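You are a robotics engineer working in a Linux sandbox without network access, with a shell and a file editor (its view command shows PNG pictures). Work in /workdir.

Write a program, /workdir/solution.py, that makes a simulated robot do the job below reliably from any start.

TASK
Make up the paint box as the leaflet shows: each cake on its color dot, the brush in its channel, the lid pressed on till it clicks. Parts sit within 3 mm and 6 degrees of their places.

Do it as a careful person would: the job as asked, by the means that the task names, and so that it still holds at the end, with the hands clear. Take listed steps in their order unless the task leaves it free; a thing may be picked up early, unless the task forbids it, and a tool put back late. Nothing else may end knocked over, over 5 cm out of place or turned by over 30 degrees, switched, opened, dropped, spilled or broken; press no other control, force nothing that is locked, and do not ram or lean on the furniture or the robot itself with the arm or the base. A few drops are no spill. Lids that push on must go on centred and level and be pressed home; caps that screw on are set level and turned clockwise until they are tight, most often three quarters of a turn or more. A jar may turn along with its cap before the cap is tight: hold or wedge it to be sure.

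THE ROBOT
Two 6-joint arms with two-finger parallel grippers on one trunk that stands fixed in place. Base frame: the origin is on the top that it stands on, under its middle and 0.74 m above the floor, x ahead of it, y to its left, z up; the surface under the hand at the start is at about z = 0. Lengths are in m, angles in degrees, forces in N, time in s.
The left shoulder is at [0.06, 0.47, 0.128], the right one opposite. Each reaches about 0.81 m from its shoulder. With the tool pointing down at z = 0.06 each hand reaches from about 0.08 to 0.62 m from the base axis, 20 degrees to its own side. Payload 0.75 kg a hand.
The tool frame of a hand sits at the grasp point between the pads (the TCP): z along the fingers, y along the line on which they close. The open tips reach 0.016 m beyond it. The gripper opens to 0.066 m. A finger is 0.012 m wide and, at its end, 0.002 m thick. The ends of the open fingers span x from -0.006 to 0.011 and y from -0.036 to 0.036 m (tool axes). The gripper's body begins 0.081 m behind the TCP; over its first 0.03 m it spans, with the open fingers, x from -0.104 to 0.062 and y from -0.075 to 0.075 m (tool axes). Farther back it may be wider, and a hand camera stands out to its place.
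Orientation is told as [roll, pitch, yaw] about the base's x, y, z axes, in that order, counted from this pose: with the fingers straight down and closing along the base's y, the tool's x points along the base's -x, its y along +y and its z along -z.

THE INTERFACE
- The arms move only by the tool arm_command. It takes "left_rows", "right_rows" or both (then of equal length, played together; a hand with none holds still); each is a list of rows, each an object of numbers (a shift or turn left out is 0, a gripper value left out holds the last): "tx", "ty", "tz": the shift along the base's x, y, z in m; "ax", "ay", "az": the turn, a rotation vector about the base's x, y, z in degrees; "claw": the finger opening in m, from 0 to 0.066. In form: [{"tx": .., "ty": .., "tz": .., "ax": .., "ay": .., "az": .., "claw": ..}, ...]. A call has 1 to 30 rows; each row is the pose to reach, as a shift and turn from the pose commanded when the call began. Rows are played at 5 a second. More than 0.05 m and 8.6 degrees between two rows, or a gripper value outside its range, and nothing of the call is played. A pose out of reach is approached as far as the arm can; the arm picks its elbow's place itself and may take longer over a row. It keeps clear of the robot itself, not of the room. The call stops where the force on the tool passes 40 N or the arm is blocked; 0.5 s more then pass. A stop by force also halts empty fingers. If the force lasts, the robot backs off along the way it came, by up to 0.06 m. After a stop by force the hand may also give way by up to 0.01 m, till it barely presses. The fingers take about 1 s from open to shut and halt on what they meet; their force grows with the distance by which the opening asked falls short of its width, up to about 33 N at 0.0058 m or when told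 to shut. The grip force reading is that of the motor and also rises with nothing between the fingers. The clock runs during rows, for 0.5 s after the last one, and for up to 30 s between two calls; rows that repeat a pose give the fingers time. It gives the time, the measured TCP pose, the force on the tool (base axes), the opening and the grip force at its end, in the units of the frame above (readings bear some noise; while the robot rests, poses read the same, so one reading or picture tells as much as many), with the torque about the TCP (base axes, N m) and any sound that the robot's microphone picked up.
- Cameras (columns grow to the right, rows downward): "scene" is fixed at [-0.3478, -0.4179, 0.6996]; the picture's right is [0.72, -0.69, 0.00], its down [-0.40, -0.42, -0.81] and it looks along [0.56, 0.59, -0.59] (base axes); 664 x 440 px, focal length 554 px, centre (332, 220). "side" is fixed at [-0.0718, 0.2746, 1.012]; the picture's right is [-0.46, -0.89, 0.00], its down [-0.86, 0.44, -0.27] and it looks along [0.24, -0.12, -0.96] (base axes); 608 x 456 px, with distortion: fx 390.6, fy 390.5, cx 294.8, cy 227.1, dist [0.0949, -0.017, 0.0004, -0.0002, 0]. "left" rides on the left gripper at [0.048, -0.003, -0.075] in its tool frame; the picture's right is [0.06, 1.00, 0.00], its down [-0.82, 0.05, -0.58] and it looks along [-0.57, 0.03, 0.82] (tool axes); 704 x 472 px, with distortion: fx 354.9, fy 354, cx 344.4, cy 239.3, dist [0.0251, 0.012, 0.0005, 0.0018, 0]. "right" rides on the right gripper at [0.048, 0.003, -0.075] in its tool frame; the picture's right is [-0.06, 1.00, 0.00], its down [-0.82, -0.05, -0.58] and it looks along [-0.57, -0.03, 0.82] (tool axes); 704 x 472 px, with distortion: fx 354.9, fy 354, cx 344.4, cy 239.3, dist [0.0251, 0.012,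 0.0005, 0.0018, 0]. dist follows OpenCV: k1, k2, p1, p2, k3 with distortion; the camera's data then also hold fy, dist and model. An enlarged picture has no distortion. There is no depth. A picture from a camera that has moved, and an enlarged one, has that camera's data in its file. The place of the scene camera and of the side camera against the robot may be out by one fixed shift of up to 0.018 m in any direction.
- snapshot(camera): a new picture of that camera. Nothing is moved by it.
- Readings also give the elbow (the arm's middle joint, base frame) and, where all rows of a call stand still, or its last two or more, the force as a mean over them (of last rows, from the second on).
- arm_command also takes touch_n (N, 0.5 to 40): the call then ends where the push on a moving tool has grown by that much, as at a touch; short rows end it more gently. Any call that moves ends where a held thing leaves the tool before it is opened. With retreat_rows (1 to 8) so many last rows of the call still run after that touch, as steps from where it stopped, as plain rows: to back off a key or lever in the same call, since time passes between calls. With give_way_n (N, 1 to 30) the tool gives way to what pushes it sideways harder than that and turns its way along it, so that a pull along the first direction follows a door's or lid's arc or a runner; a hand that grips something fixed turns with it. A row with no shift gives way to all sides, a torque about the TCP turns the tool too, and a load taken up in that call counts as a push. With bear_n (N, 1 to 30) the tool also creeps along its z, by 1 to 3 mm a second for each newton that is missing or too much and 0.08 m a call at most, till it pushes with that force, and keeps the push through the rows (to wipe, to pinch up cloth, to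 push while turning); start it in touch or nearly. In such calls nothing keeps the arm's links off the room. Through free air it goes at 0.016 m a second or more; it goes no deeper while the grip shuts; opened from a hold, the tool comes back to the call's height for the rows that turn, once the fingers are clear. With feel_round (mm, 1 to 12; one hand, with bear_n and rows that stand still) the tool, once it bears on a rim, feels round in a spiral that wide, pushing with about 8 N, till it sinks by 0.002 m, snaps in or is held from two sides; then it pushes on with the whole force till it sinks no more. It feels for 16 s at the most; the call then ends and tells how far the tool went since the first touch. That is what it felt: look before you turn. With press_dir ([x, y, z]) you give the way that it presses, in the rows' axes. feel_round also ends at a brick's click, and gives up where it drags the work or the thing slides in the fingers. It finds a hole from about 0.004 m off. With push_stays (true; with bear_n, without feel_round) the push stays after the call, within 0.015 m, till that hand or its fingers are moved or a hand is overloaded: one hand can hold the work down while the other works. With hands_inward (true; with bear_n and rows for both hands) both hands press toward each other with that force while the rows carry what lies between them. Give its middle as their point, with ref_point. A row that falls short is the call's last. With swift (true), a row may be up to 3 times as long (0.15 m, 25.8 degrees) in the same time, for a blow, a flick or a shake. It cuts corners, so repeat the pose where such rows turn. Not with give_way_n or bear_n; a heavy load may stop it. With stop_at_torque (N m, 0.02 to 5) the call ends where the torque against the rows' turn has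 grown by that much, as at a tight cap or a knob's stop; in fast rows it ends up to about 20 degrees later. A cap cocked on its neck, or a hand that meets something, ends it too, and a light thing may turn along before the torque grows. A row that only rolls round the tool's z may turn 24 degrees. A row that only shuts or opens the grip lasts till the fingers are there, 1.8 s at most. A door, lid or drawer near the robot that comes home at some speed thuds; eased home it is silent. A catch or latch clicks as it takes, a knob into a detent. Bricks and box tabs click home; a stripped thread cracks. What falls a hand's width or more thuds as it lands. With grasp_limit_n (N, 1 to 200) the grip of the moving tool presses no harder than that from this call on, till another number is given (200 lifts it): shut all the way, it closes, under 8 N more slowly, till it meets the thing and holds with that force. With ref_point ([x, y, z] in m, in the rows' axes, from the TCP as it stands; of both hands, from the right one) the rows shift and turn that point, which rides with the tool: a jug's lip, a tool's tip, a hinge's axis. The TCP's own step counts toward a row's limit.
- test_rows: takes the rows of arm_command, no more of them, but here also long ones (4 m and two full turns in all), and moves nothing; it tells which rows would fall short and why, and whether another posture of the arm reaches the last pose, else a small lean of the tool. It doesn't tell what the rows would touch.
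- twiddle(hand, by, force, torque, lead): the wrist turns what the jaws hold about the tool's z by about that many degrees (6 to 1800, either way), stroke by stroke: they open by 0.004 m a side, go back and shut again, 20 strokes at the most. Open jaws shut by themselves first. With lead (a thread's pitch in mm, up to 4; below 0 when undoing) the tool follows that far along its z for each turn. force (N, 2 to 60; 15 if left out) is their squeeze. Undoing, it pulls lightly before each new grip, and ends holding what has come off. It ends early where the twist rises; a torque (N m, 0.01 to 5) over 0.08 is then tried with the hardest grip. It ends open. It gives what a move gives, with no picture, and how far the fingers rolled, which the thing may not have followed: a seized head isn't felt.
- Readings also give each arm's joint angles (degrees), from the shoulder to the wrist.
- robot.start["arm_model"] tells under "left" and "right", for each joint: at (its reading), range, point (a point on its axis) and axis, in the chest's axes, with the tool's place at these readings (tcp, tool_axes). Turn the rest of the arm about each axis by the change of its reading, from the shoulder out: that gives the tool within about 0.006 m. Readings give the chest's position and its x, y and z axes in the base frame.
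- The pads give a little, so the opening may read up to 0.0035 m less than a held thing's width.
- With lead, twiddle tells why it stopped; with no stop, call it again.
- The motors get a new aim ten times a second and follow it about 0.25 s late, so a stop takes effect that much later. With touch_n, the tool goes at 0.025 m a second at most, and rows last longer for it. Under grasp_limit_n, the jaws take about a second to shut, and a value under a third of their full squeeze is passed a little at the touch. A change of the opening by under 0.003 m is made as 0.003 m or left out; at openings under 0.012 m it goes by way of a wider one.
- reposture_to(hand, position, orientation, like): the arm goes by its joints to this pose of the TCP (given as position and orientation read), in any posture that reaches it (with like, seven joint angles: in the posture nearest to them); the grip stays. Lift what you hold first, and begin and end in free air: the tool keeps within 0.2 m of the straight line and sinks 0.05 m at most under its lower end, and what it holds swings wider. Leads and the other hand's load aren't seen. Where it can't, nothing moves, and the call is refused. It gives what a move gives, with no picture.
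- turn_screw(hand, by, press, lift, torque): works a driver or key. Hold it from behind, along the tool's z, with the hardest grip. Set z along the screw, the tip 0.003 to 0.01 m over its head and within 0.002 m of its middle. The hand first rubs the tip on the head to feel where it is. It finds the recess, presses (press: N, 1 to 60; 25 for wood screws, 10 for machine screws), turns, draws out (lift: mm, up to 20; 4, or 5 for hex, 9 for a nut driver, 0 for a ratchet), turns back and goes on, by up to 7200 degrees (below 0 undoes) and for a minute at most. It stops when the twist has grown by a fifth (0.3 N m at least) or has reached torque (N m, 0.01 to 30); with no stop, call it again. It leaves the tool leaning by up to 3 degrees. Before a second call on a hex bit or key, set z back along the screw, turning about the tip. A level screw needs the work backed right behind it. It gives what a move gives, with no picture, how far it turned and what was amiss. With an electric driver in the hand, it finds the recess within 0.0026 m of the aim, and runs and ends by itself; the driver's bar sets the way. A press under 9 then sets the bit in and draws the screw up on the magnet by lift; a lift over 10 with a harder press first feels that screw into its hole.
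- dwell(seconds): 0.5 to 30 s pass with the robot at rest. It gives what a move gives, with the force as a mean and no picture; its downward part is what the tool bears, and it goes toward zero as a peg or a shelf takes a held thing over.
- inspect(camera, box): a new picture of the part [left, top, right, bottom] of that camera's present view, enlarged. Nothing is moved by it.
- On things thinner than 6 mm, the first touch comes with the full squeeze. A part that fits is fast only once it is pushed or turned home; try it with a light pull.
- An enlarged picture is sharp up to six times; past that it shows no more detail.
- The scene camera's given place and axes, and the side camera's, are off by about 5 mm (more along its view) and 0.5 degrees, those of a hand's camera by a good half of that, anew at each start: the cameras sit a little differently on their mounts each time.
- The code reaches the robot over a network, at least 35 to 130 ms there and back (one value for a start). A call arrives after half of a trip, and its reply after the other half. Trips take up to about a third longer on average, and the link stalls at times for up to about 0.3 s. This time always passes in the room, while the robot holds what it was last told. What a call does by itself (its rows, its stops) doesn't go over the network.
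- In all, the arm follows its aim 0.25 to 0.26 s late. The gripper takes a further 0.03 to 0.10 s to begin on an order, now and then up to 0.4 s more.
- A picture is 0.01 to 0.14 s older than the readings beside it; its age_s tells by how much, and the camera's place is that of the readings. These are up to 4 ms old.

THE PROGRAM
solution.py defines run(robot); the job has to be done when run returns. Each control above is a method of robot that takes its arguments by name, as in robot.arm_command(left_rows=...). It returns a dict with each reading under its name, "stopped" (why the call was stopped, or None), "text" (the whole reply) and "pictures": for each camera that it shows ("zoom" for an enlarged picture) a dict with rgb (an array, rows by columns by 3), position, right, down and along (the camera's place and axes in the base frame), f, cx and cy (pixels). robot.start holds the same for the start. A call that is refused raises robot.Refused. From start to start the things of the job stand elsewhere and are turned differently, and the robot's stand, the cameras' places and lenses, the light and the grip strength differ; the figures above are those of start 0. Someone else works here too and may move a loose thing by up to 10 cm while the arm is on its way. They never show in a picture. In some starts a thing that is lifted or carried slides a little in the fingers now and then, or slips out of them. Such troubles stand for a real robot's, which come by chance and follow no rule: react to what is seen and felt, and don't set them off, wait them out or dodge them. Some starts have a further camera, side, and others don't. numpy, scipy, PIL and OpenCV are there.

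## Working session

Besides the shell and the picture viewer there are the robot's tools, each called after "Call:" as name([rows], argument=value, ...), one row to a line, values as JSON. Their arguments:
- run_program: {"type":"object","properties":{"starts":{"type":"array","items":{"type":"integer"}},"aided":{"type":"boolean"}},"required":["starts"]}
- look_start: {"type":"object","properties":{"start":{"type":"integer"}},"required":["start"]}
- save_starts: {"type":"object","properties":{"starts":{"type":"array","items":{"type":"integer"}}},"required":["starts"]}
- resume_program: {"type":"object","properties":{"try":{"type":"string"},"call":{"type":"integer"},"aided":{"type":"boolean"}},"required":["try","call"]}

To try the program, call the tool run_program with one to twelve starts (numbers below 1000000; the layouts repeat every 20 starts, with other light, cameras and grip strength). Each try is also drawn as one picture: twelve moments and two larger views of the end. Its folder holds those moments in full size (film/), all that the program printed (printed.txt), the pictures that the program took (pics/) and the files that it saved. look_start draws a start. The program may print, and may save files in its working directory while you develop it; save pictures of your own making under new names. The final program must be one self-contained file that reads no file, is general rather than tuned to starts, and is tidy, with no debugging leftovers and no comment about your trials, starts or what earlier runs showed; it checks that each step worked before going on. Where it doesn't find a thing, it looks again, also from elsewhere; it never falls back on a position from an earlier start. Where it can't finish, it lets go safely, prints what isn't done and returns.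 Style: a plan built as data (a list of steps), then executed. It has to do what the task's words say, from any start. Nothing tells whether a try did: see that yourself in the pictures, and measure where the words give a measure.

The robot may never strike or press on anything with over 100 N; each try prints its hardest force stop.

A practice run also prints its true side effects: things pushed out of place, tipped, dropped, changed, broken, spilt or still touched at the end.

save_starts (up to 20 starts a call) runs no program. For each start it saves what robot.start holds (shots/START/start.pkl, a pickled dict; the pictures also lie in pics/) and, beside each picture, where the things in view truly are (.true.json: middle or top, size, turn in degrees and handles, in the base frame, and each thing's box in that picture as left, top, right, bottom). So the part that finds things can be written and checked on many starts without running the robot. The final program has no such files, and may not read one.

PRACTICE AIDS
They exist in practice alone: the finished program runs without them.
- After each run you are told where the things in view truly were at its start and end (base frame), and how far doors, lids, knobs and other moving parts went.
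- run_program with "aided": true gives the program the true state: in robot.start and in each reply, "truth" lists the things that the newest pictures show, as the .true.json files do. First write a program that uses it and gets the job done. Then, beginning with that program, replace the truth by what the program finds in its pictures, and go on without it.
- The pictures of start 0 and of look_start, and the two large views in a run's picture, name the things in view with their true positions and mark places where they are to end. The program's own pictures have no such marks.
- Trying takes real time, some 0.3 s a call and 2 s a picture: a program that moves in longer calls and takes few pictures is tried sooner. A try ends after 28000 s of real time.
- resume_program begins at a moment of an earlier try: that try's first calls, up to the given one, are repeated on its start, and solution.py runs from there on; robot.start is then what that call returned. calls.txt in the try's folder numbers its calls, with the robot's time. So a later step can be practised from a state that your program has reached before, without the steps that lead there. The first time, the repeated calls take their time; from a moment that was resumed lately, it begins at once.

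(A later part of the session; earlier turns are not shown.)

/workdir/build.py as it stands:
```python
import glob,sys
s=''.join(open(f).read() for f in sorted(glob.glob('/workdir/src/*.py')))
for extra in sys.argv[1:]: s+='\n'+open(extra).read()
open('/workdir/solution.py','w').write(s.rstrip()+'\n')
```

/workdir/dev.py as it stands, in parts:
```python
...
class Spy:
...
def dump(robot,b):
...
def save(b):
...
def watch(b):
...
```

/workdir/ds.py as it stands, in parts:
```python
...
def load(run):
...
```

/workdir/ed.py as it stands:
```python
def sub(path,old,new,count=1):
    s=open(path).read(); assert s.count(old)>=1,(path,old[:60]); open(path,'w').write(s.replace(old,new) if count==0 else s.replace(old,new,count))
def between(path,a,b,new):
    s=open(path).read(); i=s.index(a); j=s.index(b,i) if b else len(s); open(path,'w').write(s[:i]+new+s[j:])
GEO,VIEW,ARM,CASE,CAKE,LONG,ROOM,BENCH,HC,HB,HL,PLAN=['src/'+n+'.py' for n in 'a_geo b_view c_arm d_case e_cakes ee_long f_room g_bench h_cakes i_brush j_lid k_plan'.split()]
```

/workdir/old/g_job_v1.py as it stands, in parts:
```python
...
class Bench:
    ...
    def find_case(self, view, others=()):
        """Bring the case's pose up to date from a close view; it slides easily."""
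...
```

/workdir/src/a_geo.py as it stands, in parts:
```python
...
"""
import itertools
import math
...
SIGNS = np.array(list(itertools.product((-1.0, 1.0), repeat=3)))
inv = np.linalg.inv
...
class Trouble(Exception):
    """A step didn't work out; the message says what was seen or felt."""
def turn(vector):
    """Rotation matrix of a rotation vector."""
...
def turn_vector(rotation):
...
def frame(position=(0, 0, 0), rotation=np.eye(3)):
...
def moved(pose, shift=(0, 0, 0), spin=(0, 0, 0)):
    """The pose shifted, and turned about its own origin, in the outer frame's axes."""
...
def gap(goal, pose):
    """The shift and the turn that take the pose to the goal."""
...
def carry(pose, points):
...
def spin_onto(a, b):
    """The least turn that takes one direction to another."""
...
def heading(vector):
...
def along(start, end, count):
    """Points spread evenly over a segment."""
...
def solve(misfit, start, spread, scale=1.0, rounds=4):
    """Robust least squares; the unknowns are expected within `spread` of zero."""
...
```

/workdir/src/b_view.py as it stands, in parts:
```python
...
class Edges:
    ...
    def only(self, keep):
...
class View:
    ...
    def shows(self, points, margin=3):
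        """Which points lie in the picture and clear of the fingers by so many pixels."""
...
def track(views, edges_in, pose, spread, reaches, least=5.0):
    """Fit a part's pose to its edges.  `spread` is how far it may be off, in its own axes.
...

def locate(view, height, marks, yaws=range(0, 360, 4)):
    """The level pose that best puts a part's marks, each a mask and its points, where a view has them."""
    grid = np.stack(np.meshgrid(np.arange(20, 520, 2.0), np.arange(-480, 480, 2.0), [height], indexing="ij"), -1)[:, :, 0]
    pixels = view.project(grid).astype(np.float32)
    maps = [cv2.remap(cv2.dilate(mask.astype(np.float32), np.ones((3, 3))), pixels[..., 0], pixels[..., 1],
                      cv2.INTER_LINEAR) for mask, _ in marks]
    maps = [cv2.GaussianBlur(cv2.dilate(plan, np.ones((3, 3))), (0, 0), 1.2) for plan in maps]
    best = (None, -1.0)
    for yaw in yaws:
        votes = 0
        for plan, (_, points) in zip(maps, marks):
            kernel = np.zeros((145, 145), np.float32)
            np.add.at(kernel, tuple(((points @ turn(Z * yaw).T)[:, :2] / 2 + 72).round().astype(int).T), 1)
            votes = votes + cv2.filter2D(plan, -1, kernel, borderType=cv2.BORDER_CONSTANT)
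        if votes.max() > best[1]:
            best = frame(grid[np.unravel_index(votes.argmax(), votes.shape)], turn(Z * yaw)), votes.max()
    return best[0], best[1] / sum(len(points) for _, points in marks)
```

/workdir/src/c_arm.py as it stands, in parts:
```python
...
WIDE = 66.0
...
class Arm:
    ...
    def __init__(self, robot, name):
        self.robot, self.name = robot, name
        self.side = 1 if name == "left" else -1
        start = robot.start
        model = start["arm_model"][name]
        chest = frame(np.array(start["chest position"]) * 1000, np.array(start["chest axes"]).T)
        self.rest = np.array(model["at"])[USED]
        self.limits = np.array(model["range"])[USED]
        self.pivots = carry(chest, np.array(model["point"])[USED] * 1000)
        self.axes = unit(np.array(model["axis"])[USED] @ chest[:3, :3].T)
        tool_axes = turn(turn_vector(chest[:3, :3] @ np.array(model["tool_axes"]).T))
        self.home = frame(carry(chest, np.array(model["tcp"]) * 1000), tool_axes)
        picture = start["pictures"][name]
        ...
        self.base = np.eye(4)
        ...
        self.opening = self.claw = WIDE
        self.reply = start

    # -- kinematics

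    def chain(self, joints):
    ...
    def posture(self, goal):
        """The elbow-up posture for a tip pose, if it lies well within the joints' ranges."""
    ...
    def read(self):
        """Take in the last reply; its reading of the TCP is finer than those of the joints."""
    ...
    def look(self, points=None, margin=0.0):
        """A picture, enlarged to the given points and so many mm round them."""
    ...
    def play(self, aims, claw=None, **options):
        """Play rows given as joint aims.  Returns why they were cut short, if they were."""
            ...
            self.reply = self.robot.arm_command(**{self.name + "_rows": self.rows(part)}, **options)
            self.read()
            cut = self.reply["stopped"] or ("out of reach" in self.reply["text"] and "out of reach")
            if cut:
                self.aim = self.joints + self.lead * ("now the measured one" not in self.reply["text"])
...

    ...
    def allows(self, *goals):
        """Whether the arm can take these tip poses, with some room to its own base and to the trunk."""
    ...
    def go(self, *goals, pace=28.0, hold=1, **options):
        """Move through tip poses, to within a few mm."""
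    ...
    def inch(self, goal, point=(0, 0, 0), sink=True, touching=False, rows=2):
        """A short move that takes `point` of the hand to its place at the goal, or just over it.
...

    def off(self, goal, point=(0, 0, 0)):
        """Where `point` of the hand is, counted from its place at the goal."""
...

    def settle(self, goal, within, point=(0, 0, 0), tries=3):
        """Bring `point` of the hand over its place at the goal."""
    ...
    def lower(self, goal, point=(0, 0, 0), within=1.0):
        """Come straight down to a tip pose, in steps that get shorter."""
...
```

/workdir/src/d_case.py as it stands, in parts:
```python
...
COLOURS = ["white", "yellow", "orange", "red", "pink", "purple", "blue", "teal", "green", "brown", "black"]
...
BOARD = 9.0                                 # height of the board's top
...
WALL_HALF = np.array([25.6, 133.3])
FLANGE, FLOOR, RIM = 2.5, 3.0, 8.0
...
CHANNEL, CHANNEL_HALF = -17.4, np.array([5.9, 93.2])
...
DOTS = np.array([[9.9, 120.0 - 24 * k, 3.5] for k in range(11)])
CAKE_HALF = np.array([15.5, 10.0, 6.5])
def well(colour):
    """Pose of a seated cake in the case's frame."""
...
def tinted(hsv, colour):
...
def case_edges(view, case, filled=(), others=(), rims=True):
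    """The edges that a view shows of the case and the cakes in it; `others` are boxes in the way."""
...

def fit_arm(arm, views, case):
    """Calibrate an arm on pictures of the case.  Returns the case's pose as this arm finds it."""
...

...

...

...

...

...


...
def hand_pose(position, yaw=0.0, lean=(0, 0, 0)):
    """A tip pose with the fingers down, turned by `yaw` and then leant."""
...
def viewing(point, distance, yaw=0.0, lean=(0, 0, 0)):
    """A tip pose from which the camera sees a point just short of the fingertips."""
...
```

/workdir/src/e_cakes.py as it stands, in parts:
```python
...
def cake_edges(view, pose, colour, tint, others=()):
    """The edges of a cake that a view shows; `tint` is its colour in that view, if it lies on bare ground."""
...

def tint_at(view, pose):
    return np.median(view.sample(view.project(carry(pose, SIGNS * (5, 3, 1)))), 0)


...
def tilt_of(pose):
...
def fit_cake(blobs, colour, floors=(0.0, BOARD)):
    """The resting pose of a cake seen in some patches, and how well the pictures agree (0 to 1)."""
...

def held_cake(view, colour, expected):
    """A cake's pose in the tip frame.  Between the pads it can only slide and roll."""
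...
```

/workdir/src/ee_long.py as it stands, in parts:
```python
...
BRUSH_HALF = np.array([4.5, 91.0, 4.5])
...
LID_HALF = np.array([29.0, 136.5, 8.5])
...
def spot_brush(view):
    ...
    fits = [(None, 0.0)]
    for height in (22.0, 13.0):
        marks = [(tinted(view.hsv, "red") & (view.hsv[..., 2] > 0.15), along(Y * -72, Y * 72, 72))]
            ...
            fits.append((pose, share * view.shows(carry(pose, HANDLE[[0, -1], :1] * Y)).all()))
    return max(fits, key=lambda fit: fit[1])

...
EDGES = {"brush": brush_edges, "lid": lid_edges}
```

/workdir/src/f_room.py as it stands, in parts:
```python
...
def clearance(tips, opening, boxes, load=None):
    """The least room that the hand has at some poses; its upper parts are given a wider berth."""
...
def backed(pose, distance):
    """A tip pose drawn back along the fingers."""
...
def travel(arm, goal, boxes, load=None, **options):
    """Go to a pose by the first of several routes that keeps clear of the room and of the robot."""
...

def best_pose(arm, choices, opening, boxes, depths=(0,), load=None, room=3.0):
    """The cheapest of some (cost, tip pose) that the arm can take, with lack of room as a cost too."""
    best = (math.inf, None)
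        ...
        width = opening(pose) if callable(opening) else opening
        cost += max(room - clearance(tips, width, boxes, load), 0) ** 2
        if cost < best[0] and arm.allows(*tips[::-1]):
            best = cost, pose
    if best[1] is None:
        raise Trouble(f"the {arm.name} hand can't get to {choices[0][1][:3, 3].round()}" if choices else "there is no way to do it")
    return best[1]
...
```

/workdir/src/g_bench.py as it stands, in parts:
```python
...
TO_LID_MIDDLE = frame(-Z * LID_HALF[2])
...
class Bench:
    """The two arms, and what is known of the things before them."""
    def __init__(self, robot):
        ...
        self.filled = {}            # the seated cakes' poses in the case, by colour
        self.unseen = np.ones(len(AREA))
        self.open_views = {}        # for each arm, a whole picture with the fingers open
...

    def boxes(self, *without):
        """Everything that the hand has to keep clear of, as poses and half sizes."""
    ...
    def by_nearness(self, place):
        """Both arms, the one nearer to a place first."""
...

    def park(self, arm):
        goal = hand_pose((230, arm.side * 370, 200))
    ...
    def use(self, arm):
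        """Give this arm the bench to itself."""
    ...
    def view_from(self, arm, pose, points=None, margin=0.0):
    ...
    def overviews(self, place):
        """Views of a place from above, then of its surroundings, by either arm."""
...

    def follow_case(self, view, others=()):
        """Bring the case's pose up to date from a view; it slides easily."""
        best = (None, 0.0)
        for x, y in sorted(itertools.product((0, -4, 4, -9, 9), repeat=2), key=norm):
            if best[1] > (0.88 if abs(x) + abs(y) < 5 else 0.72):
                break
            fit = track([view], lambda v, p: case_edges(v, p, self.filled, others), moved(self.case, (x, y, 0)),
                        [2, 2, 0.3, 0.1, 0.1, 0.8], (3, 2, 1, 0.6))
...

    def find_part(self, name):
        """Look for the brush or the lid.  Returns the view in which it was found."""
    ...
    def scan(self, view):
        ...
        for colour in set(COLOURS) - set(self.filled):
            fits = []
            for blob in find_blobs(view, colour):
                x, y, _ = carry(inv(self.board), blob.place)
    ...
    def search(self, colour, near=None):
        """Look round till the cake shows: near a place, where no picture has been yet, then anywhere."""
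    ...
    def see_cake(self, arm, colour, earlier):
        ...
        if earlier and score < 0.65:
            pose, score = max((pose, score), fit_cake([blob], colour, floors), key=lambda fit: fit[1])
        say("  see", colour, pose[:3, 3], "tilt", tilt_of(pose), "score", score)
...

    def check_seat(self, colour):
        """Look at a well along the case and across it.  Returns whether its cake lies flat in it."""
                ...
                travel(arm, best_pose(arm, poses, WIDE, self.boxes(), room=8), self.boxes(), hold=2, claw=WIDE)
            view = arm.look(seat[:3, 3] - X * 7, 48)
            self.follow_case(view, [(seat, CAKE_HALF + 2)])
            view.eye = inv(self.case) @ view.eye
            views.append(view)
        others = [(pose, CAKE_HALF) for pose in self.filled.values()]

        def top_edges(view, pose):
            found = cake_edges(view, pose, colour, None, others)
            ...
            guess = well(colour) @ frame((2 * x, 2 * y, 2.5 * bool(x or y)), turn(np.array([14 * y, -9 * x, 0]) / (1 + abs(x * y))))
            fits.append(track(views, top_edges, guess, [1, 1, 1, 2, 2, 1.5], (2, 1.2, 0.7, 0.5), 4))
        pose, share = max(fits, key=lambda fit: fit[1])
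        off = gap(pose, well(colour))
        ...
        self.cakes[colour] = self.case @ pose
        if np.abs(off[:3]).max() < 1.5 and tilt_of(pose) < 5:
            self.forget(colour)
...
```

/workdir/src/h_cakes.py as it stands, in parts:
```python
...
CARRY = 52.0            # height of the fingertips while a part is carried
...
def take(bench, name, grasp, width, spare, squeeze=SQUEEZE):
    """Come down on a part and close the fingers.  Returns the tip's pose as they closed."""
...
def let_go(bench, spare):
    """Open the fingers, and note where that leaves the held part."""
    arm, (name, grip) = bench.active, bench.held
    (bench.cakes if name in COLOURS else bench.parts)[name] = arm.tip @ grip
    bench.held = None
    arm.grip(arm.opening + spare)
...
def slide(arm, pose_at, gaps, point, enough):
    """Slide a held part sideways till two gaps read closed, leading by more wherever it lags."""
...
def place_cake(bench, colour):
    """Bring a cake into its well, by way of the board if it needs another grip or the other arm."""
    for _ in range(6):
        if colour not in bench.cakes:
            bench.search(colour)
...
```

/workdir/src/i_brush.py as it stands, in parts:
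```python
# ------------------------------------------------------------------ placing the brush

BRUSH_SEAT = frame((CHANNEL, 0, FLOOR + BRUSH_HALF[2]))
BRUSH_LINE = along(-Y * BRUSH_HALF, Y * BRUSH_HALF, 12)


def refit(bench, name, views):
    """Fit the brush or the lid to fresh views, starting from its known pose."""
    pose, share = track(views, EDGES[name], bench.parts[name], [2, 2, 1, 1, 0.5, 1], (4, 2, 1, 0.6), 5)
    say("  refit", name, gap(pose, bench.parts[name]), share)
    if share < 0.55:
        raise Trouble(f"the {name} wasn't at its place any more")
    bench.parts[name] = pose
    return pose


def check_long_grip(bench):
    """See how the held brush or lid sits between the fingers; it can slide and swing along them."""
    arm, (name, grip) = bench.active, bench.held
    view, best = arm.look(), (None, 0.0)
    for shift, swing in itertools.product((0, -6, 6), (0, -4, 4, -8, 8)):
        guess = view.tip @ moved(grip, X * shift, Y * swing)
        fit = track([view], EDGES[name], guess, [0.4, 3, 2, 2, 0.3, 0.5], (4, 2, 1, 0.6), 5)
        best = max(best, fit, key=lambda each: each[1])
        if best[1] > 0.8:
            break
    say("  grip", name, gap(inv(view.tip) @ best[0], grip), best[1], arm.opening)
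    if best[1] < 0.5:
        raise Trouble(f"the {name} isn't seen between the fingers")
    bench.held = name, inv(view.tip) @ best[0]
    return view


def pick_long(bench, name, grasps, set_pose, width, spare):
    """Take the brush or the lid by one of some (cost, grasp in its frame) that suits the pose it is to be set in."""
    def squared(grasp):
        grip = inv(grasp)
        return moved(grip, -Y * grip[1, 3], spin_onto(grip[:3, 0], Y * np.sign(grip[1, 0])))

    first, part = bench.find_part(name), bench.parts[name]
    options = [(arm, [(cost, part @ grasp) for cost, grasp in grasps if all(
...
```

```bash
cd /workdir && cp -r src old/src_020 && cat > t.py <<'E'
exec(open('ed.py').read())
# --- arm: sounds, above()
sub(ARM,'''        self.reply = start

''','''        self.reply = start
        self.clicks = 0                                 # how many were heard during this arm's moves

''')
sub(ARM,'''            self.read()
            cut =''','''            self.read()
            self.clicks += len(re.findall(r"heard:.*(?:snap|click)", self.reply["text"]))
            cut =''')
sub(ARM,'''    def off(self, goal''','''    def above(self, goal, height):
        """The pose over a goal from which inching down ends with the goal's lean."""
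        joints = self.posture(goal)
        if joints is None:
            return moved(goal, Z * height)
        rates = self.rates(joints, goal[:3, 3])
        step = np.linalg.solve(rates[np.ix_((0, 1, 2, 5), (1, 3, 4, 5))], [0, 0, height, 0])
        return moved(goal, Z * height, rates[3:, (1, 3, 4, 5)] @ step)

    def off(self, goal''')
# --- best_pose with onward poses
sub(ROOM,'''def best_pose(arm, choices, opening, boxes, depths=(0,), load=None, room=3.0):
    """The cheapest of some (cost, tip pose) that the arm can take, with lack of room as a cost too."""''',
'''def best_pose(arm, choices, opening, boxes, depths=(0,), room=3.0, onward=lambda pose: ()):
    """The cheapest of some (cost, tip pose) that the arm can take, and go onward from.

    Lack of room, at the pose and drawn back by the `depths`, counts as a cost too.
    """''')
sub(ROOM,'clearance(tips, width, boxes, load), 0)','clearance(tips, width, boxes), 0)')
sub(ROOM,'arm.allows(*tips[::-1])','arm.allows(*tips[::-1], *onward(pose))')
sub(ROOM,'''        raise Trouble(f"the {arm.name} hand can't get to {choices[0][1][:3, 3].round()}" if choices else "there is no way to do it")''',
'''        raise Trouble(f"the {arm.name} hand can't get there")''')
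sub(BENCH,'tilt_of(pose) < 5:','tilt_of(pose) < 6.5:')
# --- bench: two views of a place in the case
between(BENCH,'    def check_seat(self','        others = [(pose, CAKE_HALF)','''    def case_view(self, points=None, margin=0.0, others=()):
        """A picture from where the hand is, with the camera's pose told in the case's frame."""
        view = self.active.look(points, margin)
        self.follow_case(view, others)
        view.eye = inv(self.case) @ view.eye
        return view

    def check_seat(self, colour):
        """Look at a well along the case and across it.  Returns whether its cake lies flat in it."""
        arm, views = self.active, []
        self.filled.pop(colour, None)
        for turned in (False, True):
            seat = self.case @ well(colour)
            self.cakes[colour] = seat
            if turned:
                poses = [((yaw / 30) ** 2 + (lean / 20) ** 2, viewing(seat[:3, 3], 45, yaw, X * -arm.side * lean))
                         for yaw in (0, 30, -30, 180) for lean in (0, 12, 24)]
                travel(arm, best_pose(arm, poses, WIDE, self.boxes(), room=8), self.boxes(), hold=2, claw=WIDE)
            views.append(self.case_view(seat[:3, 3] - X * 7, 48, [(seat, CAKE_HALF + 2)]))
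''')
sub(BENCH,'''    def find_part(self, name):''','''    def find_case(self):
        """Look at the whole case from above.  Returns that view."""
        for view in self.overviews(self.case[:3, 3]):
            for guess in (self.case, spot_case(view, self.filled)):
                with contextlib.suppress(Trouble):
                    self.follow_case(view, guess=guess)
                    return view
        raise Trouble("the case wasn't found")

    def find_part(self, name):''')
sub(BENCH,'def follow_case(self, view, others=()):','def follow_case(self, view, others=(), guess=None):')
sub(BENCH,'''        best = (None, 0.0)
        for x, y in sorted''','''        best, guess = (None, -1.0), self.case if guess is None else guess
        for x, y in sorted''')
sub(BENCH,'others), moved(self.case, (x, y, 0)),','others), moved(guess, (x, y, 0)),')
sub(GEO,'import itertools','import contextlib\nimport itertools')
sub(CASE,'def fit_arm(arm','''def spot_case(view, filled):
    """The case's pose, roughly, by the row of colours: dots, or cakes where they are in."""
    marks = [(tinted(view.hsv, colour) & (view.fingers == 0),
              dot + (CAKE_HALF * SIGNS * 0.6 - X * 3 if colour in filled else SIGNS * 2))
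             for colour, dot in zip(COLOURS[1:9], DOTS[1:9])]
    guess, _ = locate(view, BOARD + FLOOR + 2 * CAKE_HALF[2] * len(filled) / len(COLOURS), marks, range(0, 360, 3))
    guess[2, 3] = BOARD
    return track([view], lambda v, p: case_edges(v, p, filled, rims=False), guess, [4, 4, 0.1, 0.01, 0.01, 3], (8, 5))[0]


def fit_arm(arm''')
E
python3 t.py
cat > t.py <<'E'
exec(open('ds.py').read())
import time
def say(*a): pass
for run in ('runs/020_start27','runs/020_start20'):
  d,arms=load(run)
  L=d['log']
  for i,e in enumerate(L):
    if e['pic']['f']>400 or e['state']['case'] is None or i<8: continue
    v=view(e); st=e['state']
    b=Bench.__new__(Bench); b.case=st['case']; b.filled=st['filled']; c0=b.case.copy()
    t=time.time(); g=spot_case(v,b.filled); t=time.time()-t
    try: b.follow_case(v,guess=g); r=gap(b.case,c0)[[0,1,5]]
    except Trouble: r=None
    print(i,len(b.filled),round(v.shows(carry(c0,DOTS)).mean(),1),gap(g,c0)[[0,1,5]],r,round(t,1))
E
python3 t.py
```

```text
8 0 0.6 [ 0.29  0.17 -0.03] [ 0.33  0.29 -0.03] 4.0
9 0 0.0 [  19.72  259.74 -171.81] None 4.0
10 0 1.0 [0.34 0.43 0.  ] [ 0.48  0.5  -0.  ] 4.0
11 0 1.0 [0.59 0.06 0.05] [0.7  0.37 0.06] 4.0
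12 0 0.8 [ 5.41 -8.09  0.89] [ 5.47 -7.54  0.92] 4.1
13 0 0.7 [ 1.   -6.69  1.62] [ 1.64 -5.42  1.39] 4.1
14 0 0.5 [ -19.25 -368.33 -147.81] None 4.3
15 0 1.0 [ 4.67 -8.04  0.18] None 4.2
16 0 0.6 [ 4.95 -5.52  1.5 ] [ 5.23 -5.27  1.47] 4.0
17 0 1.0 [  5.51 -16.91   0.58] None 4.2
18 0 1.0 [ 9.75 -7.12  0.56] [ 9.85 -6.98  0.57] 4.3
19 0 1.0 [  5.64 -12.44   0.85] None 4.1
20 0 0.6 [ 0.03 -0.14 -0.05] [ 0.15 -0.08 -0.03] 4.0
21 0 0.0 [ -58.93 -371.62 -173.62] None 4.1
22 0 0.6 [ 0.19 -0.11  0.01] [ 0.24 -0.16  0.02] 4.1
23 0 0.7 [ 0.43  0.16 -0.12] [ 0.54  0.17 -0.11] 3.7
24 0 0.7 [0.11 0.31 0.12] [0.11 0.37 0.08] 3.8
25 0 0.0 [  80.64 -107.89 -160.93] None 3.6
124 11 1.0 [ 0.16 -0.14  0.04] [ 0.07 -0.14  0.03] 4.3
125 11 0.6 [0.65 0.09 0.06] [0.32 0.13 0.06] 4.3
126 11 0.3 [ 0.62  0.1  -0.05] [0.22 0.05 0.16] 4.4
127 11 0.3 [0.54 0.26 0.08] [ 0.07  0.36 -0.01] 4.4
128 11 0.3 [ 0.1   0.16 -0.14] [ 0.05  0.18 -0.42] 4.3
129 11 1.0 [-1.29 -0.11 -0.41] [-1.3  -0.09 -0.42] 4.1
130 11 1.0 [ 0.26 -0.04  0.06] [ 0.24 -0.04  0.04] 3.9
131 11 0.0 [  95.38 -114.09   81.18] None 4.0
132 11 0.2 [-0.38  0.05 -0.19] [-0.59 -0.37 -0.14] 4.1
133 11 0.2 [-0.55  0.14 -0.1 ] [-0.59 -0.41 -0.05] 3.9
134 11 0.6 [ 5.25 -0.86 11.74] None 3.7
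135 11 0.6 [ -18.33  -35.19 -173.64] None 3.8
136 11 0.6 [ -20.27  -32.99 -172.74] None 3.7
137 11 0.6 [  -9.53  -36.3  -176.01] None 3.7
138 11 0.6 [ 4.68 -3.57 12.14] None 3.7
139 11 0.6 [-19.79  24.02 -86.23] None 3.7
140 11 1.0 [  -0.54   45.25 -179.18] [  8.78  45.46 180.  ] 3.9
141 11 0.5 [ 8.68  9.21 86.08] None 3.9
8 0 0.5 [-0.51 -0.59 -0.09] [-0.44 -0.53 -0.06] 3.8
9 0 0.6 [-0.19 -0.27 -0.03] [-0.13 -0.25 -0.06] 3.8
10 0 0.5 [-0.62  0.08 -0.07] [-0.54  0.19 -0.07] 3.9
11 0 1.0 [-0.31  0.47  0.  ] [-0.2   0.53 -0.01] 3.9
12 0 0.6 [ 0.46 -7.73  3.06] [ 0.14 -7.38  3.25] 3.8
13 0 0.6 [-2.47 -4.23  3.86] None 3.7
14 0 0.3 [ -61.33 -407.04 -159.24] None 3.7
15 0 0.8 [  2.63 -11.1    2.78] None 3.8
16 0 0.5 [ 2.36 -1.77  3.95] [ 2.26 -1.42  3.99] 3.7
17 0 1.0 [ -0.31 -11.63   2.95] None 3.7
18 0 1.0 [ 4.36 -2.58  2.66] [ 4.46 -2.13  2.67] 3.6
19 0 1.0 [-0.59 -7.53  3.13] None 3.6
20 0 0.6 [ 0.26 -0.43  0.01] [ 0.36 -0.34  0.01] 3.7
21 0 0.5 [ 0.36 -0.18 -0.04] [ 0.45 -0.2  -0.02] 3.7
22 0 0.6 [ 0.5  -0.26  0.1 ] [ 0.48 -0.22  0.1 ] 3.8
23 0 0.0 [  28.56 -326.05 -169.93] None 3.7
24 0 0.6 [-0.21 -0.16 -0.07] [-0.14 -0.11 -0.07] 3.7
25 0 0.0 [ 85.14 -23.21 169.08] None 3.7
26 0 0.0 [-251.14 -546.52   -0.06] None 3.7
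115 11 1.0 [ 0.03  0.41 -0.05] [-0.03  0.37 -0.06] 3.7
116 11 0.6 [ 0.32 -0.37 -0.  ] [-0.   -0.35 -0.11] 3.7
117 11 0.3 [ 0.66 -0.3   0.02] [ 0.21 -0.31  0.23] 3.7
118 11 0.3 [ 0.46 -0.35  0.08] [ 4.16 -0.36  0.18] 3.8
119 11 0.3 [ 0.57  0.04 -0.08] [-4.58 -0.16  0.14] 3.7
```

```bash
cd /workdir && cat > t.py <<'E'
exec(open('ed.py').read())
between(CASE,'def spot_case(view','def fit_arm(arm','''def fit_case(view, guess, filled, others=()):
    """The case's pose near a guess, and the share of its edges that agree."""
    best = (guess, 0.0)
    for x, y in sorted(itertools.product((0, -4, 4, -9, 9), repeat=2), key=norm):
        if best[1] > (0.88 if abs(x) + abs(y) < 5 else 0.72):
            break
        fit = track([view], lambda v, p: case_edges(v, p, filled, others), moved(guess, (x, y, 0)),
                    [2, 2, 0.3, 0.1, 0.1, 0.8], (3, 2, 1, 0.6))
        best = best_fit([best, fit])
    case, share = best
    height = np.clip(case[2, 3], BOARD - 1, BOARD + 1)
    return frame((case[0, 3], case[1, 3], height), turn(Z * heading(case[:3, 0]))), share


def spot_case(view, filled):
    """The case's pose anywhere in a view, by its row of colours: dots, or cakes where they are in."""
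    marks = [(tinted(view.hsv, colour) & (view.fingers == 0),
              dot + (CAKE_HALF * SIGNS * 0.6 - X * 3 if colour in filled else SIGNS * 2))
             for colour, dot in zip(COLOURS[1:9], DOTS[1:9])]
    guess, _ = locate(view, BOARD + FLOOR + 2 * CAKE_HALF[2] * len(filled) / len(COLOURS), marks, range(-45, 46, 3))
    guess[2, 3] = BOARD
    guess, _ = track([view], lambda v, p: case_edges(v, p, filled, rims=False), guess, [4, 4, 0.1, 0.01, 0.01, 3], (8, 5))
    return fit_case(view, guess, filled)


''')
sub(VIEW,'def locate(view','''def best_fit(fits):
    """Of some (pose, score), the one with the highest score."""
    return max(fits, key=lambda fit: fit[1])


def locate(view''')
between(BENCH,'    def follow_case(self','    def find_part(self','''    def follow_case(self, view, others=()):
        """Bring the case's pose up to date from a view; it slides easily."""
        case, share = fit_case(view, self.case, self.filled, others)
        say("  case", gap(case, self.case), share)
        if share < 0.55:
            raise Trouble("the case isn't where it was")
        self.case = case

    def find_case(self):
        """Look at the whole case from above.  Returns that view."""
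        for view in self.overviews(self.case[:3, 3]):
            case, share = fit_case(view, self.case, self.filled)
            if share < 0.8:
                case, share = best_fit([(case, share), spot_case(view, self.filled)])
            say("  find case", gap(case, self.case), share)
            if share > 0.6:
                self.case = case
                return view
        raise Trouble("the case wasn't found")

''')
between(BENCH,'    def case_view(self','    def check_seat(self','''    def in_case(self, view):
        """A view with the camera's pose told in the case's frame."""
        view = copy.copy(view)
        view.eye = inv(self.case) @ view.eye
        return view

''')
sub(BENCH,'''            views.append(self.case_view(seat[:3, 3] - X * 7, 48, [(seat, CAKE_HALF + 2)]))
''','''            view = arm.look(seat[:3, 3] - X * 7, 48)
            self.follow_case(view, [(seat, CAKE_HALF + 2)])
            views.append(self.in_case(view))
''')
sub(BENCH,'pose, share = max(fits, key=lambda fit: fit[1])','pose, share = best_fit(fits)')
sub(BENCH,'max((pose, score), fit_cake([blob], colour, floors), key=lambda fit: fit[1])','best_fit([(pose, score), fit_cake([blob], colour, floors)])')
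sub(LONG,'return max(fits, key=lambda fit: fit[1])','return best_fit(fits)')
sub(LONG,'for height in (22.0, 13.0):','for height in (22.0, 13.0, 30.0):')
sub(GEO,'import contextlib\n','import contextlib\nimport copy\n')

open(HC,'a').write('''def check_cakes(bench):
    """See from above that every cake is still in its well, and put right any that isn't."""
    view = bench.in_case(bench.find_case())
    for colour in COLOURS:
        if colour in bench.filled and not shows_cake(view, colour, bench.filled):
            say("  doubt", colour)
            bench.use(bench.by_nearness((bench.case @ well(colour))[:3, 3])[0])
            bench.view_from(bench.active, viewing((bench.case @ well(colour))[:3, 3], 45, -90 * bench.active.side))
            bench.check_seat(colour)
    for colour in COLOURS:
        place_cake(bench, colour)


''')
sub(HC,'''    for _ in range(6):
        if colour not in bench.cakes:''','''    if colour in bench.filled:
        return
    for _ in range(6):
        if colour not in bench.cakes:''')

open(HB,'w').write('''# ------------------------------------------------------------------ placing the brush

BRUSH_SEAT = frame((CHANNEL, 0, FLOOR + BRUSH_HALF[2]))
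BRUSH_LINE = along(-Y * BRUSH_HALF, Y * BRUSH_HALF, 12)


def refit(bench, name, views):
    """Fit the brush or the lid to fresh views, starting from its known pose."""
    pose, share = track(views, EDGES[name], bench.parts[name], [2, 2, 1, 1, 0.5, 1], (4, 2, 1, 0.6), 5)
    say("  refit", name, gap(pose, bench.parts[name]), share)
    if share < 0.55:
        raise Trouble(f"the {name} wasn't at its place any more")
    bench.parts[name] = pose
    return pose


def check_long_grip(bench):
    """See how the held brush or lid sits between the fingers; it can slide and swing along them."""
    arm, (name, grip) = bench.active, bench.held
    view, best = arm.look(), (None, 0.0)
    for shift, swing in itertools.product((0, -6, 6), (0, -4, 4, -8, 8)):
        guess = view.tip @ moved(grip, X * shift, Y * swing)
        best = best_fit([best, track([view], EDGES[name], guess, [0.4, 3, 2, 2, 0.3, 0.5], (4, 2, 1, 0.6), 5)])
        if best[1] > 0.8:
            break
    say("  grip", name, gap(inv(view.tip) @ best[0], grip), best[1], arm.opening)
    if best[1] < 0.5:
        raise Trouble(f"the {name} isn't seen between the fingers")
    bench.held = name, inv(view.tip) @ best[0]


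def pick_long(bench, name, grasps, targets, width, spare):
    """Take the brush or the lid by the best (cost, grasp in its frame) that also reaches the targets."""
    def squared(grasp):
        grip = inv(grasp)
        return moved(grip, -Y * grip[1, 3], spin_onto(grip[:3, 0], Y * np.sign(grip[1, 0])))

    def onward(tip):
        return [target @ inv(squared(inv(part) @ tip)) for target in targets]

    first, part = bench.find_part(name), bench.parts[name]
    choices = [(cost, part @ grasp) for cost, grasp in grasps]
    for arm in bench.by_nearness((part + bench.case)[:3, 3] / 2):
        with contextlib.suppress(Trouble):
            tip = best_pose(bench.use(arm), choices, width + spare, bench.boxes(name), (0, 15, 38), 2.5, onward)
            break
    else:
        raise Trouble(f"neither hand can bring the {name} to the case")
    grasp = inv(part) @ tip
    view = bench.view_from(arm, backed(tip, 38))
    refit(bench, name, [view])
    part = refit(bench, name, [first, view])
    bench.held = name, squared(inv(part) @ take(bench, name, part @ grasp, width, spare))
    arm.go(moved(arm.tip, Z * 12), moved(arm.tip, Z * max(CARRY - arm.tip[2, 3], 20)), pace=14, hold=2)
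    check_long_grip(bench)


def place_brush(bench):
    """Lower the brush between the edges of its channel and let it drop in."""
    def set_pose(height):
        """The brush so far over the rim, rolled so that the fingers lean away from the cakes."""
        return bench.case @ frame((CHANNEL - 0.8, 0, RIM + BRUSH_HALF[2] + height), turn(Y * -18))

    def over(height):
        return set_pose(height) @ inv(bench.held[1])

    bench.find_case()
    grasps = [(0.5 * (yaw < 0) + ((y + 20) / 25) ** 2 + (roll / 15) ** 2 + (pitch / 15) ** 2,
               hand_pose((0, y, 0), yaw, X * pitch + Y * roll) @ frame(Z * 3))
              for yaw, y, roll, pitch in itertools.product((90, -90), (-20, 0, 20), (0, 15, -15), (0, 12, -12, 24, -24))]
    pick_long(bench, "brush", grasps, [set_pose(0), set_pose(32)], 2 * BRUSH_HALF[0], 14)
    arm = bench.active
    travel(arm, over(32), bench.boxes("brush"), carry(bench.held[1], BRUSH_LINE))
    arm.go(arm.above(over(0), 17), hold=2)
    check_long_grip(bench)
    say("  hover", gap(over(17), arm.tip))
    arm.settle(over(0), 1.2)
    arm.lower(over(0), within=0.8)
    arm.settle(over(0), 0.9)
    say("  over", gap(over(0), arm.tip))
    clear = over(32)
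    let_go(bench, 7)
    arm.go(backed(arm.tip, 10), clear, pace=14, hold=2)
    check_brush(bench)


def check_brush(bench):
    """See along the case and across it that the brush lies on the floor of its channel."""
    close = bench.active.look()
    bench.follow_case(close)
    views = [bench.in_case(close), bench.in_case(bench.find_case())]
    pose, share = best_fit([track(views, brush_edges, moved(BRUSH_SEAT, shift), [2, 3, 2, 1, 0.01, 1], (4, 2, 1, 0.6), 5)
                            for shift in ((0, 0, 0), (-5, 0, 5), (5, 0, 5))])
    bench.parts["brush"] = bench.case @ pose
    off = gap(pose, BRUSH_SEAT)
    say("BRUSH", off, share)
    if share < 0.55 or (np.abs(off) > (2.2, 2.8, 2.5, 1.5, 180, 1.5)).any():
        raise Trouble("the brush doesn't lie in its channel")


''')

open(HL,'w').write('''# ------------------------------------------------------------------ closing the lid

LID_SEAT = frame((0, 0, FLANGE + 2 * LID_HALF[2]))
LID_INSIDE = WALL_HALF + 0.8
LID_TILT = (4.0, 1.0)   # as it goes on: about its length and about its width
OUTSET = 2.2            # of its low corner from the case's walls


def put_lid(bench):
    """Dip one corner of the lid over the case's corner, slide it against the walls and let go."""
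    def dipped(outset, height):
        """The tip pose with the lid's low corner so far outside the case's corner and over its rim."""
        corner = np.r_[toward * (WALL_HALF + outset), RIM + height]
        return bench.case @ frame(corner, tilt) @ frame(-low) @ inv(bench.held[1])

    def state():
        """The low corner's two outsets and its height."""
        corner = carry(inv(bench.case) @ arm.tip @ bench.held[1], low)
        return np.r_[toward * corner[:2] - WALL_HALF, corner[2] - RIM]

    def tilts():
        return turn_vector((inv(bench.case) @ arm.tip @ bench.held[1])[:3, :3])

    bench.find_case()
    grasps = [((pitch / 15) ** 2 + 0.1 * (yaw > 0), hand_pose((0, 0, -10), yaw, X * pitch))
              for yaw, pitch in itertools.product((90, -90), (0, 10, -10, 20, -20, 30, -30))]
    seat = bench.case @ LID_SEAT
    pick_long(bench, "lid", grasps, [seat, moved(seat, Z * 35)], 2 * LID_HALF[0], 8)
    arm = bench.active
    toward = np.array([-1, arm.side])
    low = np.r_[toward * LID_INSIDE, -2 * LID_HALF[2]]
    tilt = turn(Y * toward[0] * LID_TILT[0]) @ turn(X * -toward[1] * LID_TILT[1])
    travel(arm, dipped(OUTSET, 30), bench.boxes("lid"), carry(bench.held[1] @ TO_LID_MIDDLE, SIGNS * LID_HALF), pace=16)
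    arm.go(arm.above(dipped(OUTSET, -4), 19), hold=2)
    check_long_grip(bench)
    point = carry(bench.held[1], low * (1, 0, 1))
    say("  hover", state(), tilts())
    arm.settle(dipped(OUTSET, 0), 1.0, point)
    arm.inch(dipped(OUTSET, 4), point)
    arm.settle(dipped(OUTSET, 0), 0.8, point)
    say("  near", state(), tilts())
    for depth in (3.6, 4.2, 5.5):
        arm.inch(dipped(OUTSET, -depth), point, touching=True, rows=3)
        say("  dipped", state(), tilts(), arm.reply[arm.name + "_wrist_force"])
        if state()[2] < -2.4:
            break
    slide(arm, dipped, lambda: state()[:2], point, 0.0)
    let_go(bench, 9)
    arm.go(backed(arm.tip, 14), backed(arm.tip, 35), pace=14)


def lid_is_on(bench):
    """Whether the lid is seen to lie level and centred on the case."""
    view = bench.find_case()
    seat = bench.case @ LID_SEAT
    lid, share = track([view], lid_edges, moved(seat, Z * 2), [3, 3, 3, 1, 4, 1], (4, 2, 1, 0.6), 4)
    off = gap(inv(bench.case) @ lid, LID_SEAT)
    say("LID", off, share)
    if share > 0.6:
        bench.parts["lid"] = lid
    return share > 0.6 and (np.abs(off - np.r_[Z * 1.5, 0, 0, 0]) < (1.5, 1.5, 2.2, 0.7, 2.5, 0.8)).all()


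def press_lid(bench):
    """Press on the lid with the open fingers, harder by steps, till it clicks: in the middle, then at its ends."""
    for y in (0, 90, -90):
        spot = bench.case @ LID_SEAT @ frame(Y * y)
        arm = bench.use(bench.by_nearness(spot[:3, 3])[0])
        tip = spot @ hand_pose((0, 0, 0), -90 * arm.side)
        travel(arm, moved(tip, Z * 30), bench.boxes(), claw=36)
        arm.go(moved(tip, Z * 14))
        arm.lower(moved(tip, Z * 3))
        say("  press", y, gap(tip, arm.tip))
        for force in (10, 18, 24, 30):
            if not bench.clicks() and arm.play([arm.aim] * 10, bear_n=force):
                break
            say("  pressed", force, gap(tip, arm.tip), arm.reply[arm.name + "_wrist_force"])
        arm.aim = arm.joints + arm.lead
        arm.go(moved(arm.tip, Z * 45))
        if bench.clicks():
            return
        bench.find_case()


def close_lid(bench):
    """Put the lid on and press it home; one that lies askew or doesn't click is put on anew."""
    if not bench.clicks():
        put_lid(bench)
        if not lid_is_on(bench):
            raise Trouble("the lid doesn't lie level on the case")
        press_lid(bench)
    if not bench.clicks():
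        raise Trouble("the lid didn't click")
    if not lid_is_on(bench):
        raise Trouble("the lid clicked, but isn't seen to lie level on the case")


''')
sub(BENCH,'''    def park(self, arm):''','''    def clicks(self):
        return sum(arm.clicks for arm in self.arms.values())

    def park(self, arm):''')

open(PLAN,'w').write('''# ------------------------------------------------------------------ recovering

def put_back(bench):
    """Lay the held brush or lid where it was taken from."""
    arm, (name, grip) = bench.active, bench.held
    tip = bench.parts[name] @ inv(grip)
    travel(arm, moved(tip, Z * 30), bench.boxes(name))
    arm.go(moved(tip, Z * 15))
    arm.lower(tip)
    let_go(bench, 9)


def put_down_here(bench):
    """Lower the held part till it touches, and let go."""
    arm = bench.active
    with contextlib.suppress(Trouble):
        arm.go(moved(arm.tip, Z * (BOARD + 4 - arm.tip[2, 3])), pace=8, touch_n=5)
    let_go(bench, 9)


def rise(arm):
    """Lift the hand out of whatever it is near."""
    for way in (Z, -arm.tip[:3, 2]):
        with contextlib.suppress(Trouble):
            if arm.tip[2, 3] < CARRY - 8:
                arm.go(moved(arm.tip, way * (CARRY - arm.tip[2, 3])), pace=14)


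def recover(bench):
    """After trouble, get the fingers empty and clear of the work, and see where the case is."""
    arm = bench.active
    if bench.held and arm.grip(arm.claw) > 5:
        rise(arm)
        with contextlib.suppress(Trouble):
            (set_down if bench.held[0] in COLOURS else put_back)(bench)
    if bench.held and arm.grip(arm.claw) > 5:
        put_down_here(bench)
    if bench.held:
        name, grip = bench.held
        fallen = arm.tip @ grip
        bench.note(name, frame((*fallen[:2, 3], BOARD + CAKE_HALF[2]), turn(Z * heading(fallen[:3, 0]))))
        bench.held = None
    rise(arm)
    if len(bench.open_views) == len(bench.arms):
        bench.find_case()


def withdraw(bench):
    """Take both hands well clear of the box."""
    bench.park(bench.active)


# ------------------------------------------------------------------ the plan

Step = collections.namedtuple("Step", "what action arguments tries needed")

# The cakes go in from both ends toward the middle.  One that fails is tried again when all are checked.
PLAN = [
    Step("calibrate the left arm", Bench.calibrate, ["left"], 3, True),
    Step("look over the left half", Bench.survey, ["left"], 2, False),
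    Step("calibrate the right arm", Bench.calibrate, ["right"], 3, True),
    Step("look over the right half", Bench.survey, ["right"], 2, False),
    Step("find the brush", Bench.find_part, ["brush"], 1, False),
    Step("find the lid", Bench.find_part, ["lid"], 1, False),
    *[Step(f"put the {colour} cake on its dot", place_cake, [colour], 4, False)
      for colour in COLOURS[:4] + COLOURS[:3:-1]],
    Step("have every cake on its dot", check_cakes, [], 5, True),
    Step("lay the brush in its channel", place_brush, [], 6, True),
    Step("have every cake on its dot", check_cakes, [], 3, True),
    Step("press the lid on till it clicks", close_lid, [], 8, True),
    Step("take the hands clear", withdraw, [], 3, True),
]


def attempt(bench, step, troubles):
    """Carry out a step, recovering and trying again after trouble.  Returns whether it was done."""
    for _ in range(step.tries):
        try:
            step.action(bench, *step.arguments)
            return True
        except troubles as trouble:
            print(f"Trying to {step.what}: {trouble}")
            say("TROUBLE", step.what, trouble)
        with contextlib.suppress(*troubles):
            recover(bench)
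    return False


def run(robot):
    bench = Bench(robot)
    troubles = (Trouble, robot.Refused, np.linalg.LinAlgError, cv2.error)
    for number, step in enumerate(PLAN):
        if not attempt(bench, step, troubles) and step.needed:
            with contextlib.suppress(*troubles):
                withdraw(bench)
            print("Not done:", "; ".join(left.what for left in PLAN[number:-1] or [step]))
            return
    print("Done: the cakes and the brush are in, and the lid has clicked shut.")
''')
sub(GEO,'import contextlib\n','import collections\nimport contextlib\n')
sub(HC,'''    (bench.cakes if name in COLOURS else bench.parts)[name] = arm.tip @ grip
''','''    bench.note(name, arm.tip @ grip)
''')
sub(BENCH,'''    def boxes(self''','''    def note(self, name, pose):
        (self.cakes if name in COLOURS else self.parts)[name] = pose

    def boxes(self''')
sub(CAKE,'def held_cake(','''def shows_cake(view, colour, filled):
    """Whether a view, told in the case's frame, has a cake's colour and outline at its seat."""
    def top_edges(view, pose):
        return cake_top_edges(view, pose, colour, [(other, CAKE_HALF) for name, other in filled.items() if name != colour])

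    pose, share = track([view], top_edges, filled[colour], [1, 1, 0.1, 0.1, 0.1, 1], (2, 1.2, 0.7), 4)
    tint = cv2.cvtColor(tint_at(view, moved(pose, Z * CAKE_HALF[2]))[None, None] / 255, cv2.COLOR_RGB2HSV)[0, 0]
    say("  shows", colour, gap(pose, well(colour)), share, tint, tinted(tint, colour))
    return share > 0.5 and np.abs(gap(pose, well(colour))[:2]).max() < 2 and tinted(tint, colour)


def held_cake(''')
sub(CAKE,'def tint_at(','''def cake_top_edges(view, pose, colour, others):
    edges = cake_edges(view, pose, colour, None, others)
    return edges.only(edges.points[:, 2] > 0)


def tint_at(''')
between(BENCH,'        def top_edges(view, pose):','        fits = []\n        for x, y','')
sub(BENCH,'''            fits.append(track(views, top_edges, guess, [1, 1, 1, 2, 2, 1.5], (2, 1.2, 0.7, 0.5), 4))''',
'''            fits.append(track(views, lambda v, p: cake_top_edges(v, p, colour, others), guess,
                              [1, 1, 1, 2, 2, 1.5], (2, 1.2, 0.7, 0.5), 4))''')
sub(BENCH,'''self.filled.values()]

        fits = []''','''self.filled.values()]
        fits = []''')
E
python3 t.py
cat > x7.py <<'E'
_run=run; _init=Bench.__init__; BEN=[None]
def init(self,robot): _init(self,robot); BEN[0]=self; watch(self)
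Bench.__init__=init
_attempt=attempt
def attempt(bench,step,troubles):
    if step.action in (check_cakes,place_brush,close_lid): save(bench)
    say('STEP',step.what)
    return _attempt(bench,step,troubles)
def run(robot):
    robot=Spy(robot)
    try: _run(robot)
    except Exception: say(traceback.format_exc()); print(traceback.format_exc()[-600:])
    finally: dump(robot,BEN[0])
E
cat > t.py <<'E'
exec(open('ds.py').read())
def say(*a): print(*a)
for run,I in (('runs/020_start27',(124,129)),('runs/020_start20',(115,))):
  d,arms=load(run)
  L=d['log']
  for i in I:
    e=L[i]; v=view(e); st=e['state']
    b=Bench.__new__(Bench); b.case=st['case']; b.filled=st['filled']; b.follow_case(v)
    w=b.in_case(v)
    print([bool(shows_cake(w,c,b.filled)) for c in COLOURS])
E
python3 t.py | cut -c1-120
```

```text
  case [ 0.06 -0.14  0.1   0.    0.    0.03] 1.0
  shows white [-0.33  0.34 -0.   -0.   -0.   -0.19] 0.9787234042553191 [45.04  0.06  0.97] True
  shows yellow [-0.39  0.39  0.   -0.    0.   -0.25] 1.0 [51.9   0.81  0.97] True
  shows orange [-0.33  0.36  0.   -0.    0.   -0.19] 0.9795918367346939 [25.83  0.84  0.99] True
  shows red [-0.33  0.19 -0.   -0.    0.   -0.29] 0.9791666666666666 [2.78 0.84 0.93] True
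  shows pink [ 0.17  0.17  0.    0.   -0.   -0.02] 0.9574468085106383 [335.72   0.25   1.  ] True
  shows purple [-0.35  0.1  -0.01 -0.    0.   -0.1 ] 1.0 [280.76   0.63   0.74] True
  shows blue [ 0.31 -1.95  0.    0.   -0.    0.09] 0.9696969696969697 [224.66   0.69   0.87] True
  shows teal [ 0.06 -0.3   0.   -0.   -0.   -0.04] 1.0 [174.99   0.7    0.87] True
  shows green [ 0.03 -0.22 -0.   -0.    0.    0.54] 0.9795918367346939 [112.94   0.65   0.85] True
  shows brown [-0.14 -0.23 -0.    0.    0.    0.45] 0.9795918367346939 [21.26  0.7   0.71] True
  shows black [-0.17 -0.25 -0.    0.01  0.    0.51] 0.9574468085106383 [29.18  0.3   0.27] True
[True, True, True, True, True, True, True, True, True, True, True]
  case [-1.31 -0.08 -0.02  0.    0.   -0.42] 1.0
  shows white [-0.31  0.23 -0.   -0.    0.   -0.06] 0.9574468085106383 [43.53  0.06  0.98] True
  shows yellow [-0.39  0.35 -0.    0.    0.   -0.36] 0.9583333333333334 [51.42  0.81  0.97] True
  shows orange [-0.48  0.32 -0.   -0.    0.   -0.24] 0.9591836734693877 [26.02  0.85  0.98] True
  shows red [-0.38  0.15 -0.   -0.    0.   -0.27] 0.9791666666666666 [2.79 0.83 0.92] True
  shows pink [-0.08  0.16  0.    0.   -0.   -0.15] 1.0 [338.18   0.28   1.  ] True
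  shows purple [-0.35  0.06 -0.   -0.    0.   -0.07] 1.0 [281.05   0.63   0.72] True
  shows blue [ 0.37 -2.01  0.    0.    0.    0.06] 0.9696969696969697 [224.18   0.7    0.85] True
  shows teal [-0.37 -0.25 -0.    0.    0.   -0.11] 0.9791666666666666 [174.98   0.7    0.85] True
  shows green [-0.29 -0.17 -0.   -0.    0.    0.51] 0.9795918367346939 [112.81   0.66   0.83] True
  shows brown [-0.37 -0.19 -0.    0.    0.    0.47] 0.9795918367346939 [21.28  0.7   0.69] True
  shows black [-0.29 -0.19 -0.    0.01  0.    0.34] 0.9574468085106383 [30.03  0.3   0.26] True
[True, True, True, True, True, True, False, True, True, True, True]
  case [-0.03  0.37 -0.    0.    0.   -0.06] 0.9954545454545455
  shows white [-0.24  0.33  0.   -0.    0.   -0.19] 0.9787234042553191 [89.63  0.02  0.87] True
  shows yellow [-0.12 -0.13  0.    0.   -0.   -0.03] 1.0 [52.6   0.81  0.86] True
  shows orange [-0.32  0.28 -0.    0.    0.    0.04] 0.9591836734693877 [26.1   0.84  0.87] True
  shows red [ 0.03  0.1  -0.    0.    0.    0.09] 1.0 [2.19 0.82 0.81] True
  shows pink [ 0.28  0.31 -0.   -0.    0.    0.04] 1.0 [334.12   0.3    0.93] True
  shows purple [ 0.32  0.02 -0.   -0.   -0.   -0.43] 1.0 [273.57   0.65   0.69] True
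  shows blue [-0.19 -0.15 -0.    0.    0.    0.98] 1.0 [224.14   0.73   0.79] True
  shows teal [-0.22  0.15  0.   -0.   -0.    0.59] 0.9583333333333334 [178.32   0.71   0.77] True
  shows green [ 0.13 -0.36  0.   -0.   -0.    0.08] 0.9761904761904762 [117.65   0.64   0.76] True
  shows brown [-0.02 -0.26 -0.    0.    0.   -0.64] 0.9795918367346939 [21.43  0.67  0.59] True
  shows black [-0.24  0.25 -0.    0.01  0.   -0.6 ] 0.9574468085106383 [32.41  0.19  0.22] True
[True, True, True, True, True, True, True, True, True, True, True]
```

```bash
cd /workdir && cat > t.py <<'E'
exec(open('ed.py').read())
sub(CAKE,'[:2]).max() < 2 and tinted','[:2]).max() < 3 and tinted')
between(BENCH,'    def check_seat(self','            view = arm.look(seat','''    def check_seat(self, colour, at_hand=True):
        """Look at a well along the case and across it.  Returns whether its cake lies flat in it."""
        arm, views = self.active, []
        self.filled.pop(colour, None)
        for bearing in (-90 * arm.side, 0):
            seat = self.case @ well(colour)
            self.cakes[colour] = seat
            if views or not at_hand:
                poses = [((yaw / 30) ** 2 + (lean / 20) ** 2, viewing(seat[:3, 3], 45, bearing + yaw, X * -arm.side * lean))
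                         for yaw in (0, 30, -30, 180) for lean in (0, 12, 24)]
                travel(arm, best_pose(arm, poses, WIDE, self.boxes(), room=8), self.boxes(), hold=2, claw=WIDE)
''')
sub(HC,'''            bench.view_from(bench.active, viewing((bench.case @ well(colour))[:3, 3], 45, -90 * bench.active.side))
            bench.check_seat(colour)
''','''            bench.check_seat(colour, at_hand=False)
''')
sub(BENCH,'''    def clicks(self):
        return sum(arm.clicks for arm in self.arms.values())

''','')
sub(BENCH,'''        self.unseen = np''','''        self.shut = False           # whether the lid has clicked
        self.unseen = np''')
sub(ARM,'''        self.clicks = 0                                 # how many were heard during this arm's moves
''','''        self.clicked = False                            # set by a click heard during a move
''')
sub(ARM,'''self.clicks += len(re.findall(r"heard:.*(?:snap|click)", self.reply["text"]))''','''self.clicked |= bool(re.search(r"heard:.*(snap|click)", self.reply["text"]))''')
sub(HL,'''    for depth in (3.6, 4.2, 5.5):''','''    arm.clicked = False
    for depth in (3.6, 4.2, 5.5):''')
sub(HL,'''    let_go(bench, 9)
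''','''    bench.shut = arm.clicked
    let_go(bench, 9)
''')
between(HL,'def press_lid(bench):',None,'''def press_lid(bench, y):
    """Press on the lid with the open fingers, harder by steps, till it clicks."""
    spot = bench.case @ LID_SEAT @ frame(Y * y)
    arm = bench.use(bench.by_nearness(spot[:3, 3])[0])
    tip = spot @ hand_pose((0, 0, 0), -90 * arm.side)
    travel(arm, moved(tip, Z * 30), bench.boxes(), claw=36)
    arm.clicked = False
    arm.go(arm.above(tip, 14))
    arm.lower(moved(tip, Z * 3))
    say("  press", y, gap(tip, arm.tip))
    for force in (10, 18, 24, 30):
        if arm.clicked or arm.play([arm.aim] * 10, bear_n=force):
            break
        say("  pressed", force, gap(tip, arm.tip), arm.reply[arm.name + "_wrist_force"])
    bench.shut = arm.clicked
    arm.aim = arm.joints + arm.lead
    arm.go(moved(arm.tip, Z * 45))


def close_lid(bench):
    """Put the lid on, and press it in the middle and if need be at its ends."""
    if not bench.shut:
        put_lid(bench)
    for y in (0, 90, -90, None):
        if not lid_is_on(bench):
            raise Trouble("the lid doesn't lie level on the case")
        if bench.shut:
            return
        if y is not None:
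            press_lid(bench, y)
    raise Trouble("the lid didn't click")


''')
E
python3 t.py; python3 build.py dev.py x7.py && python3 -c "import solution"
```

```text
(no output)
```

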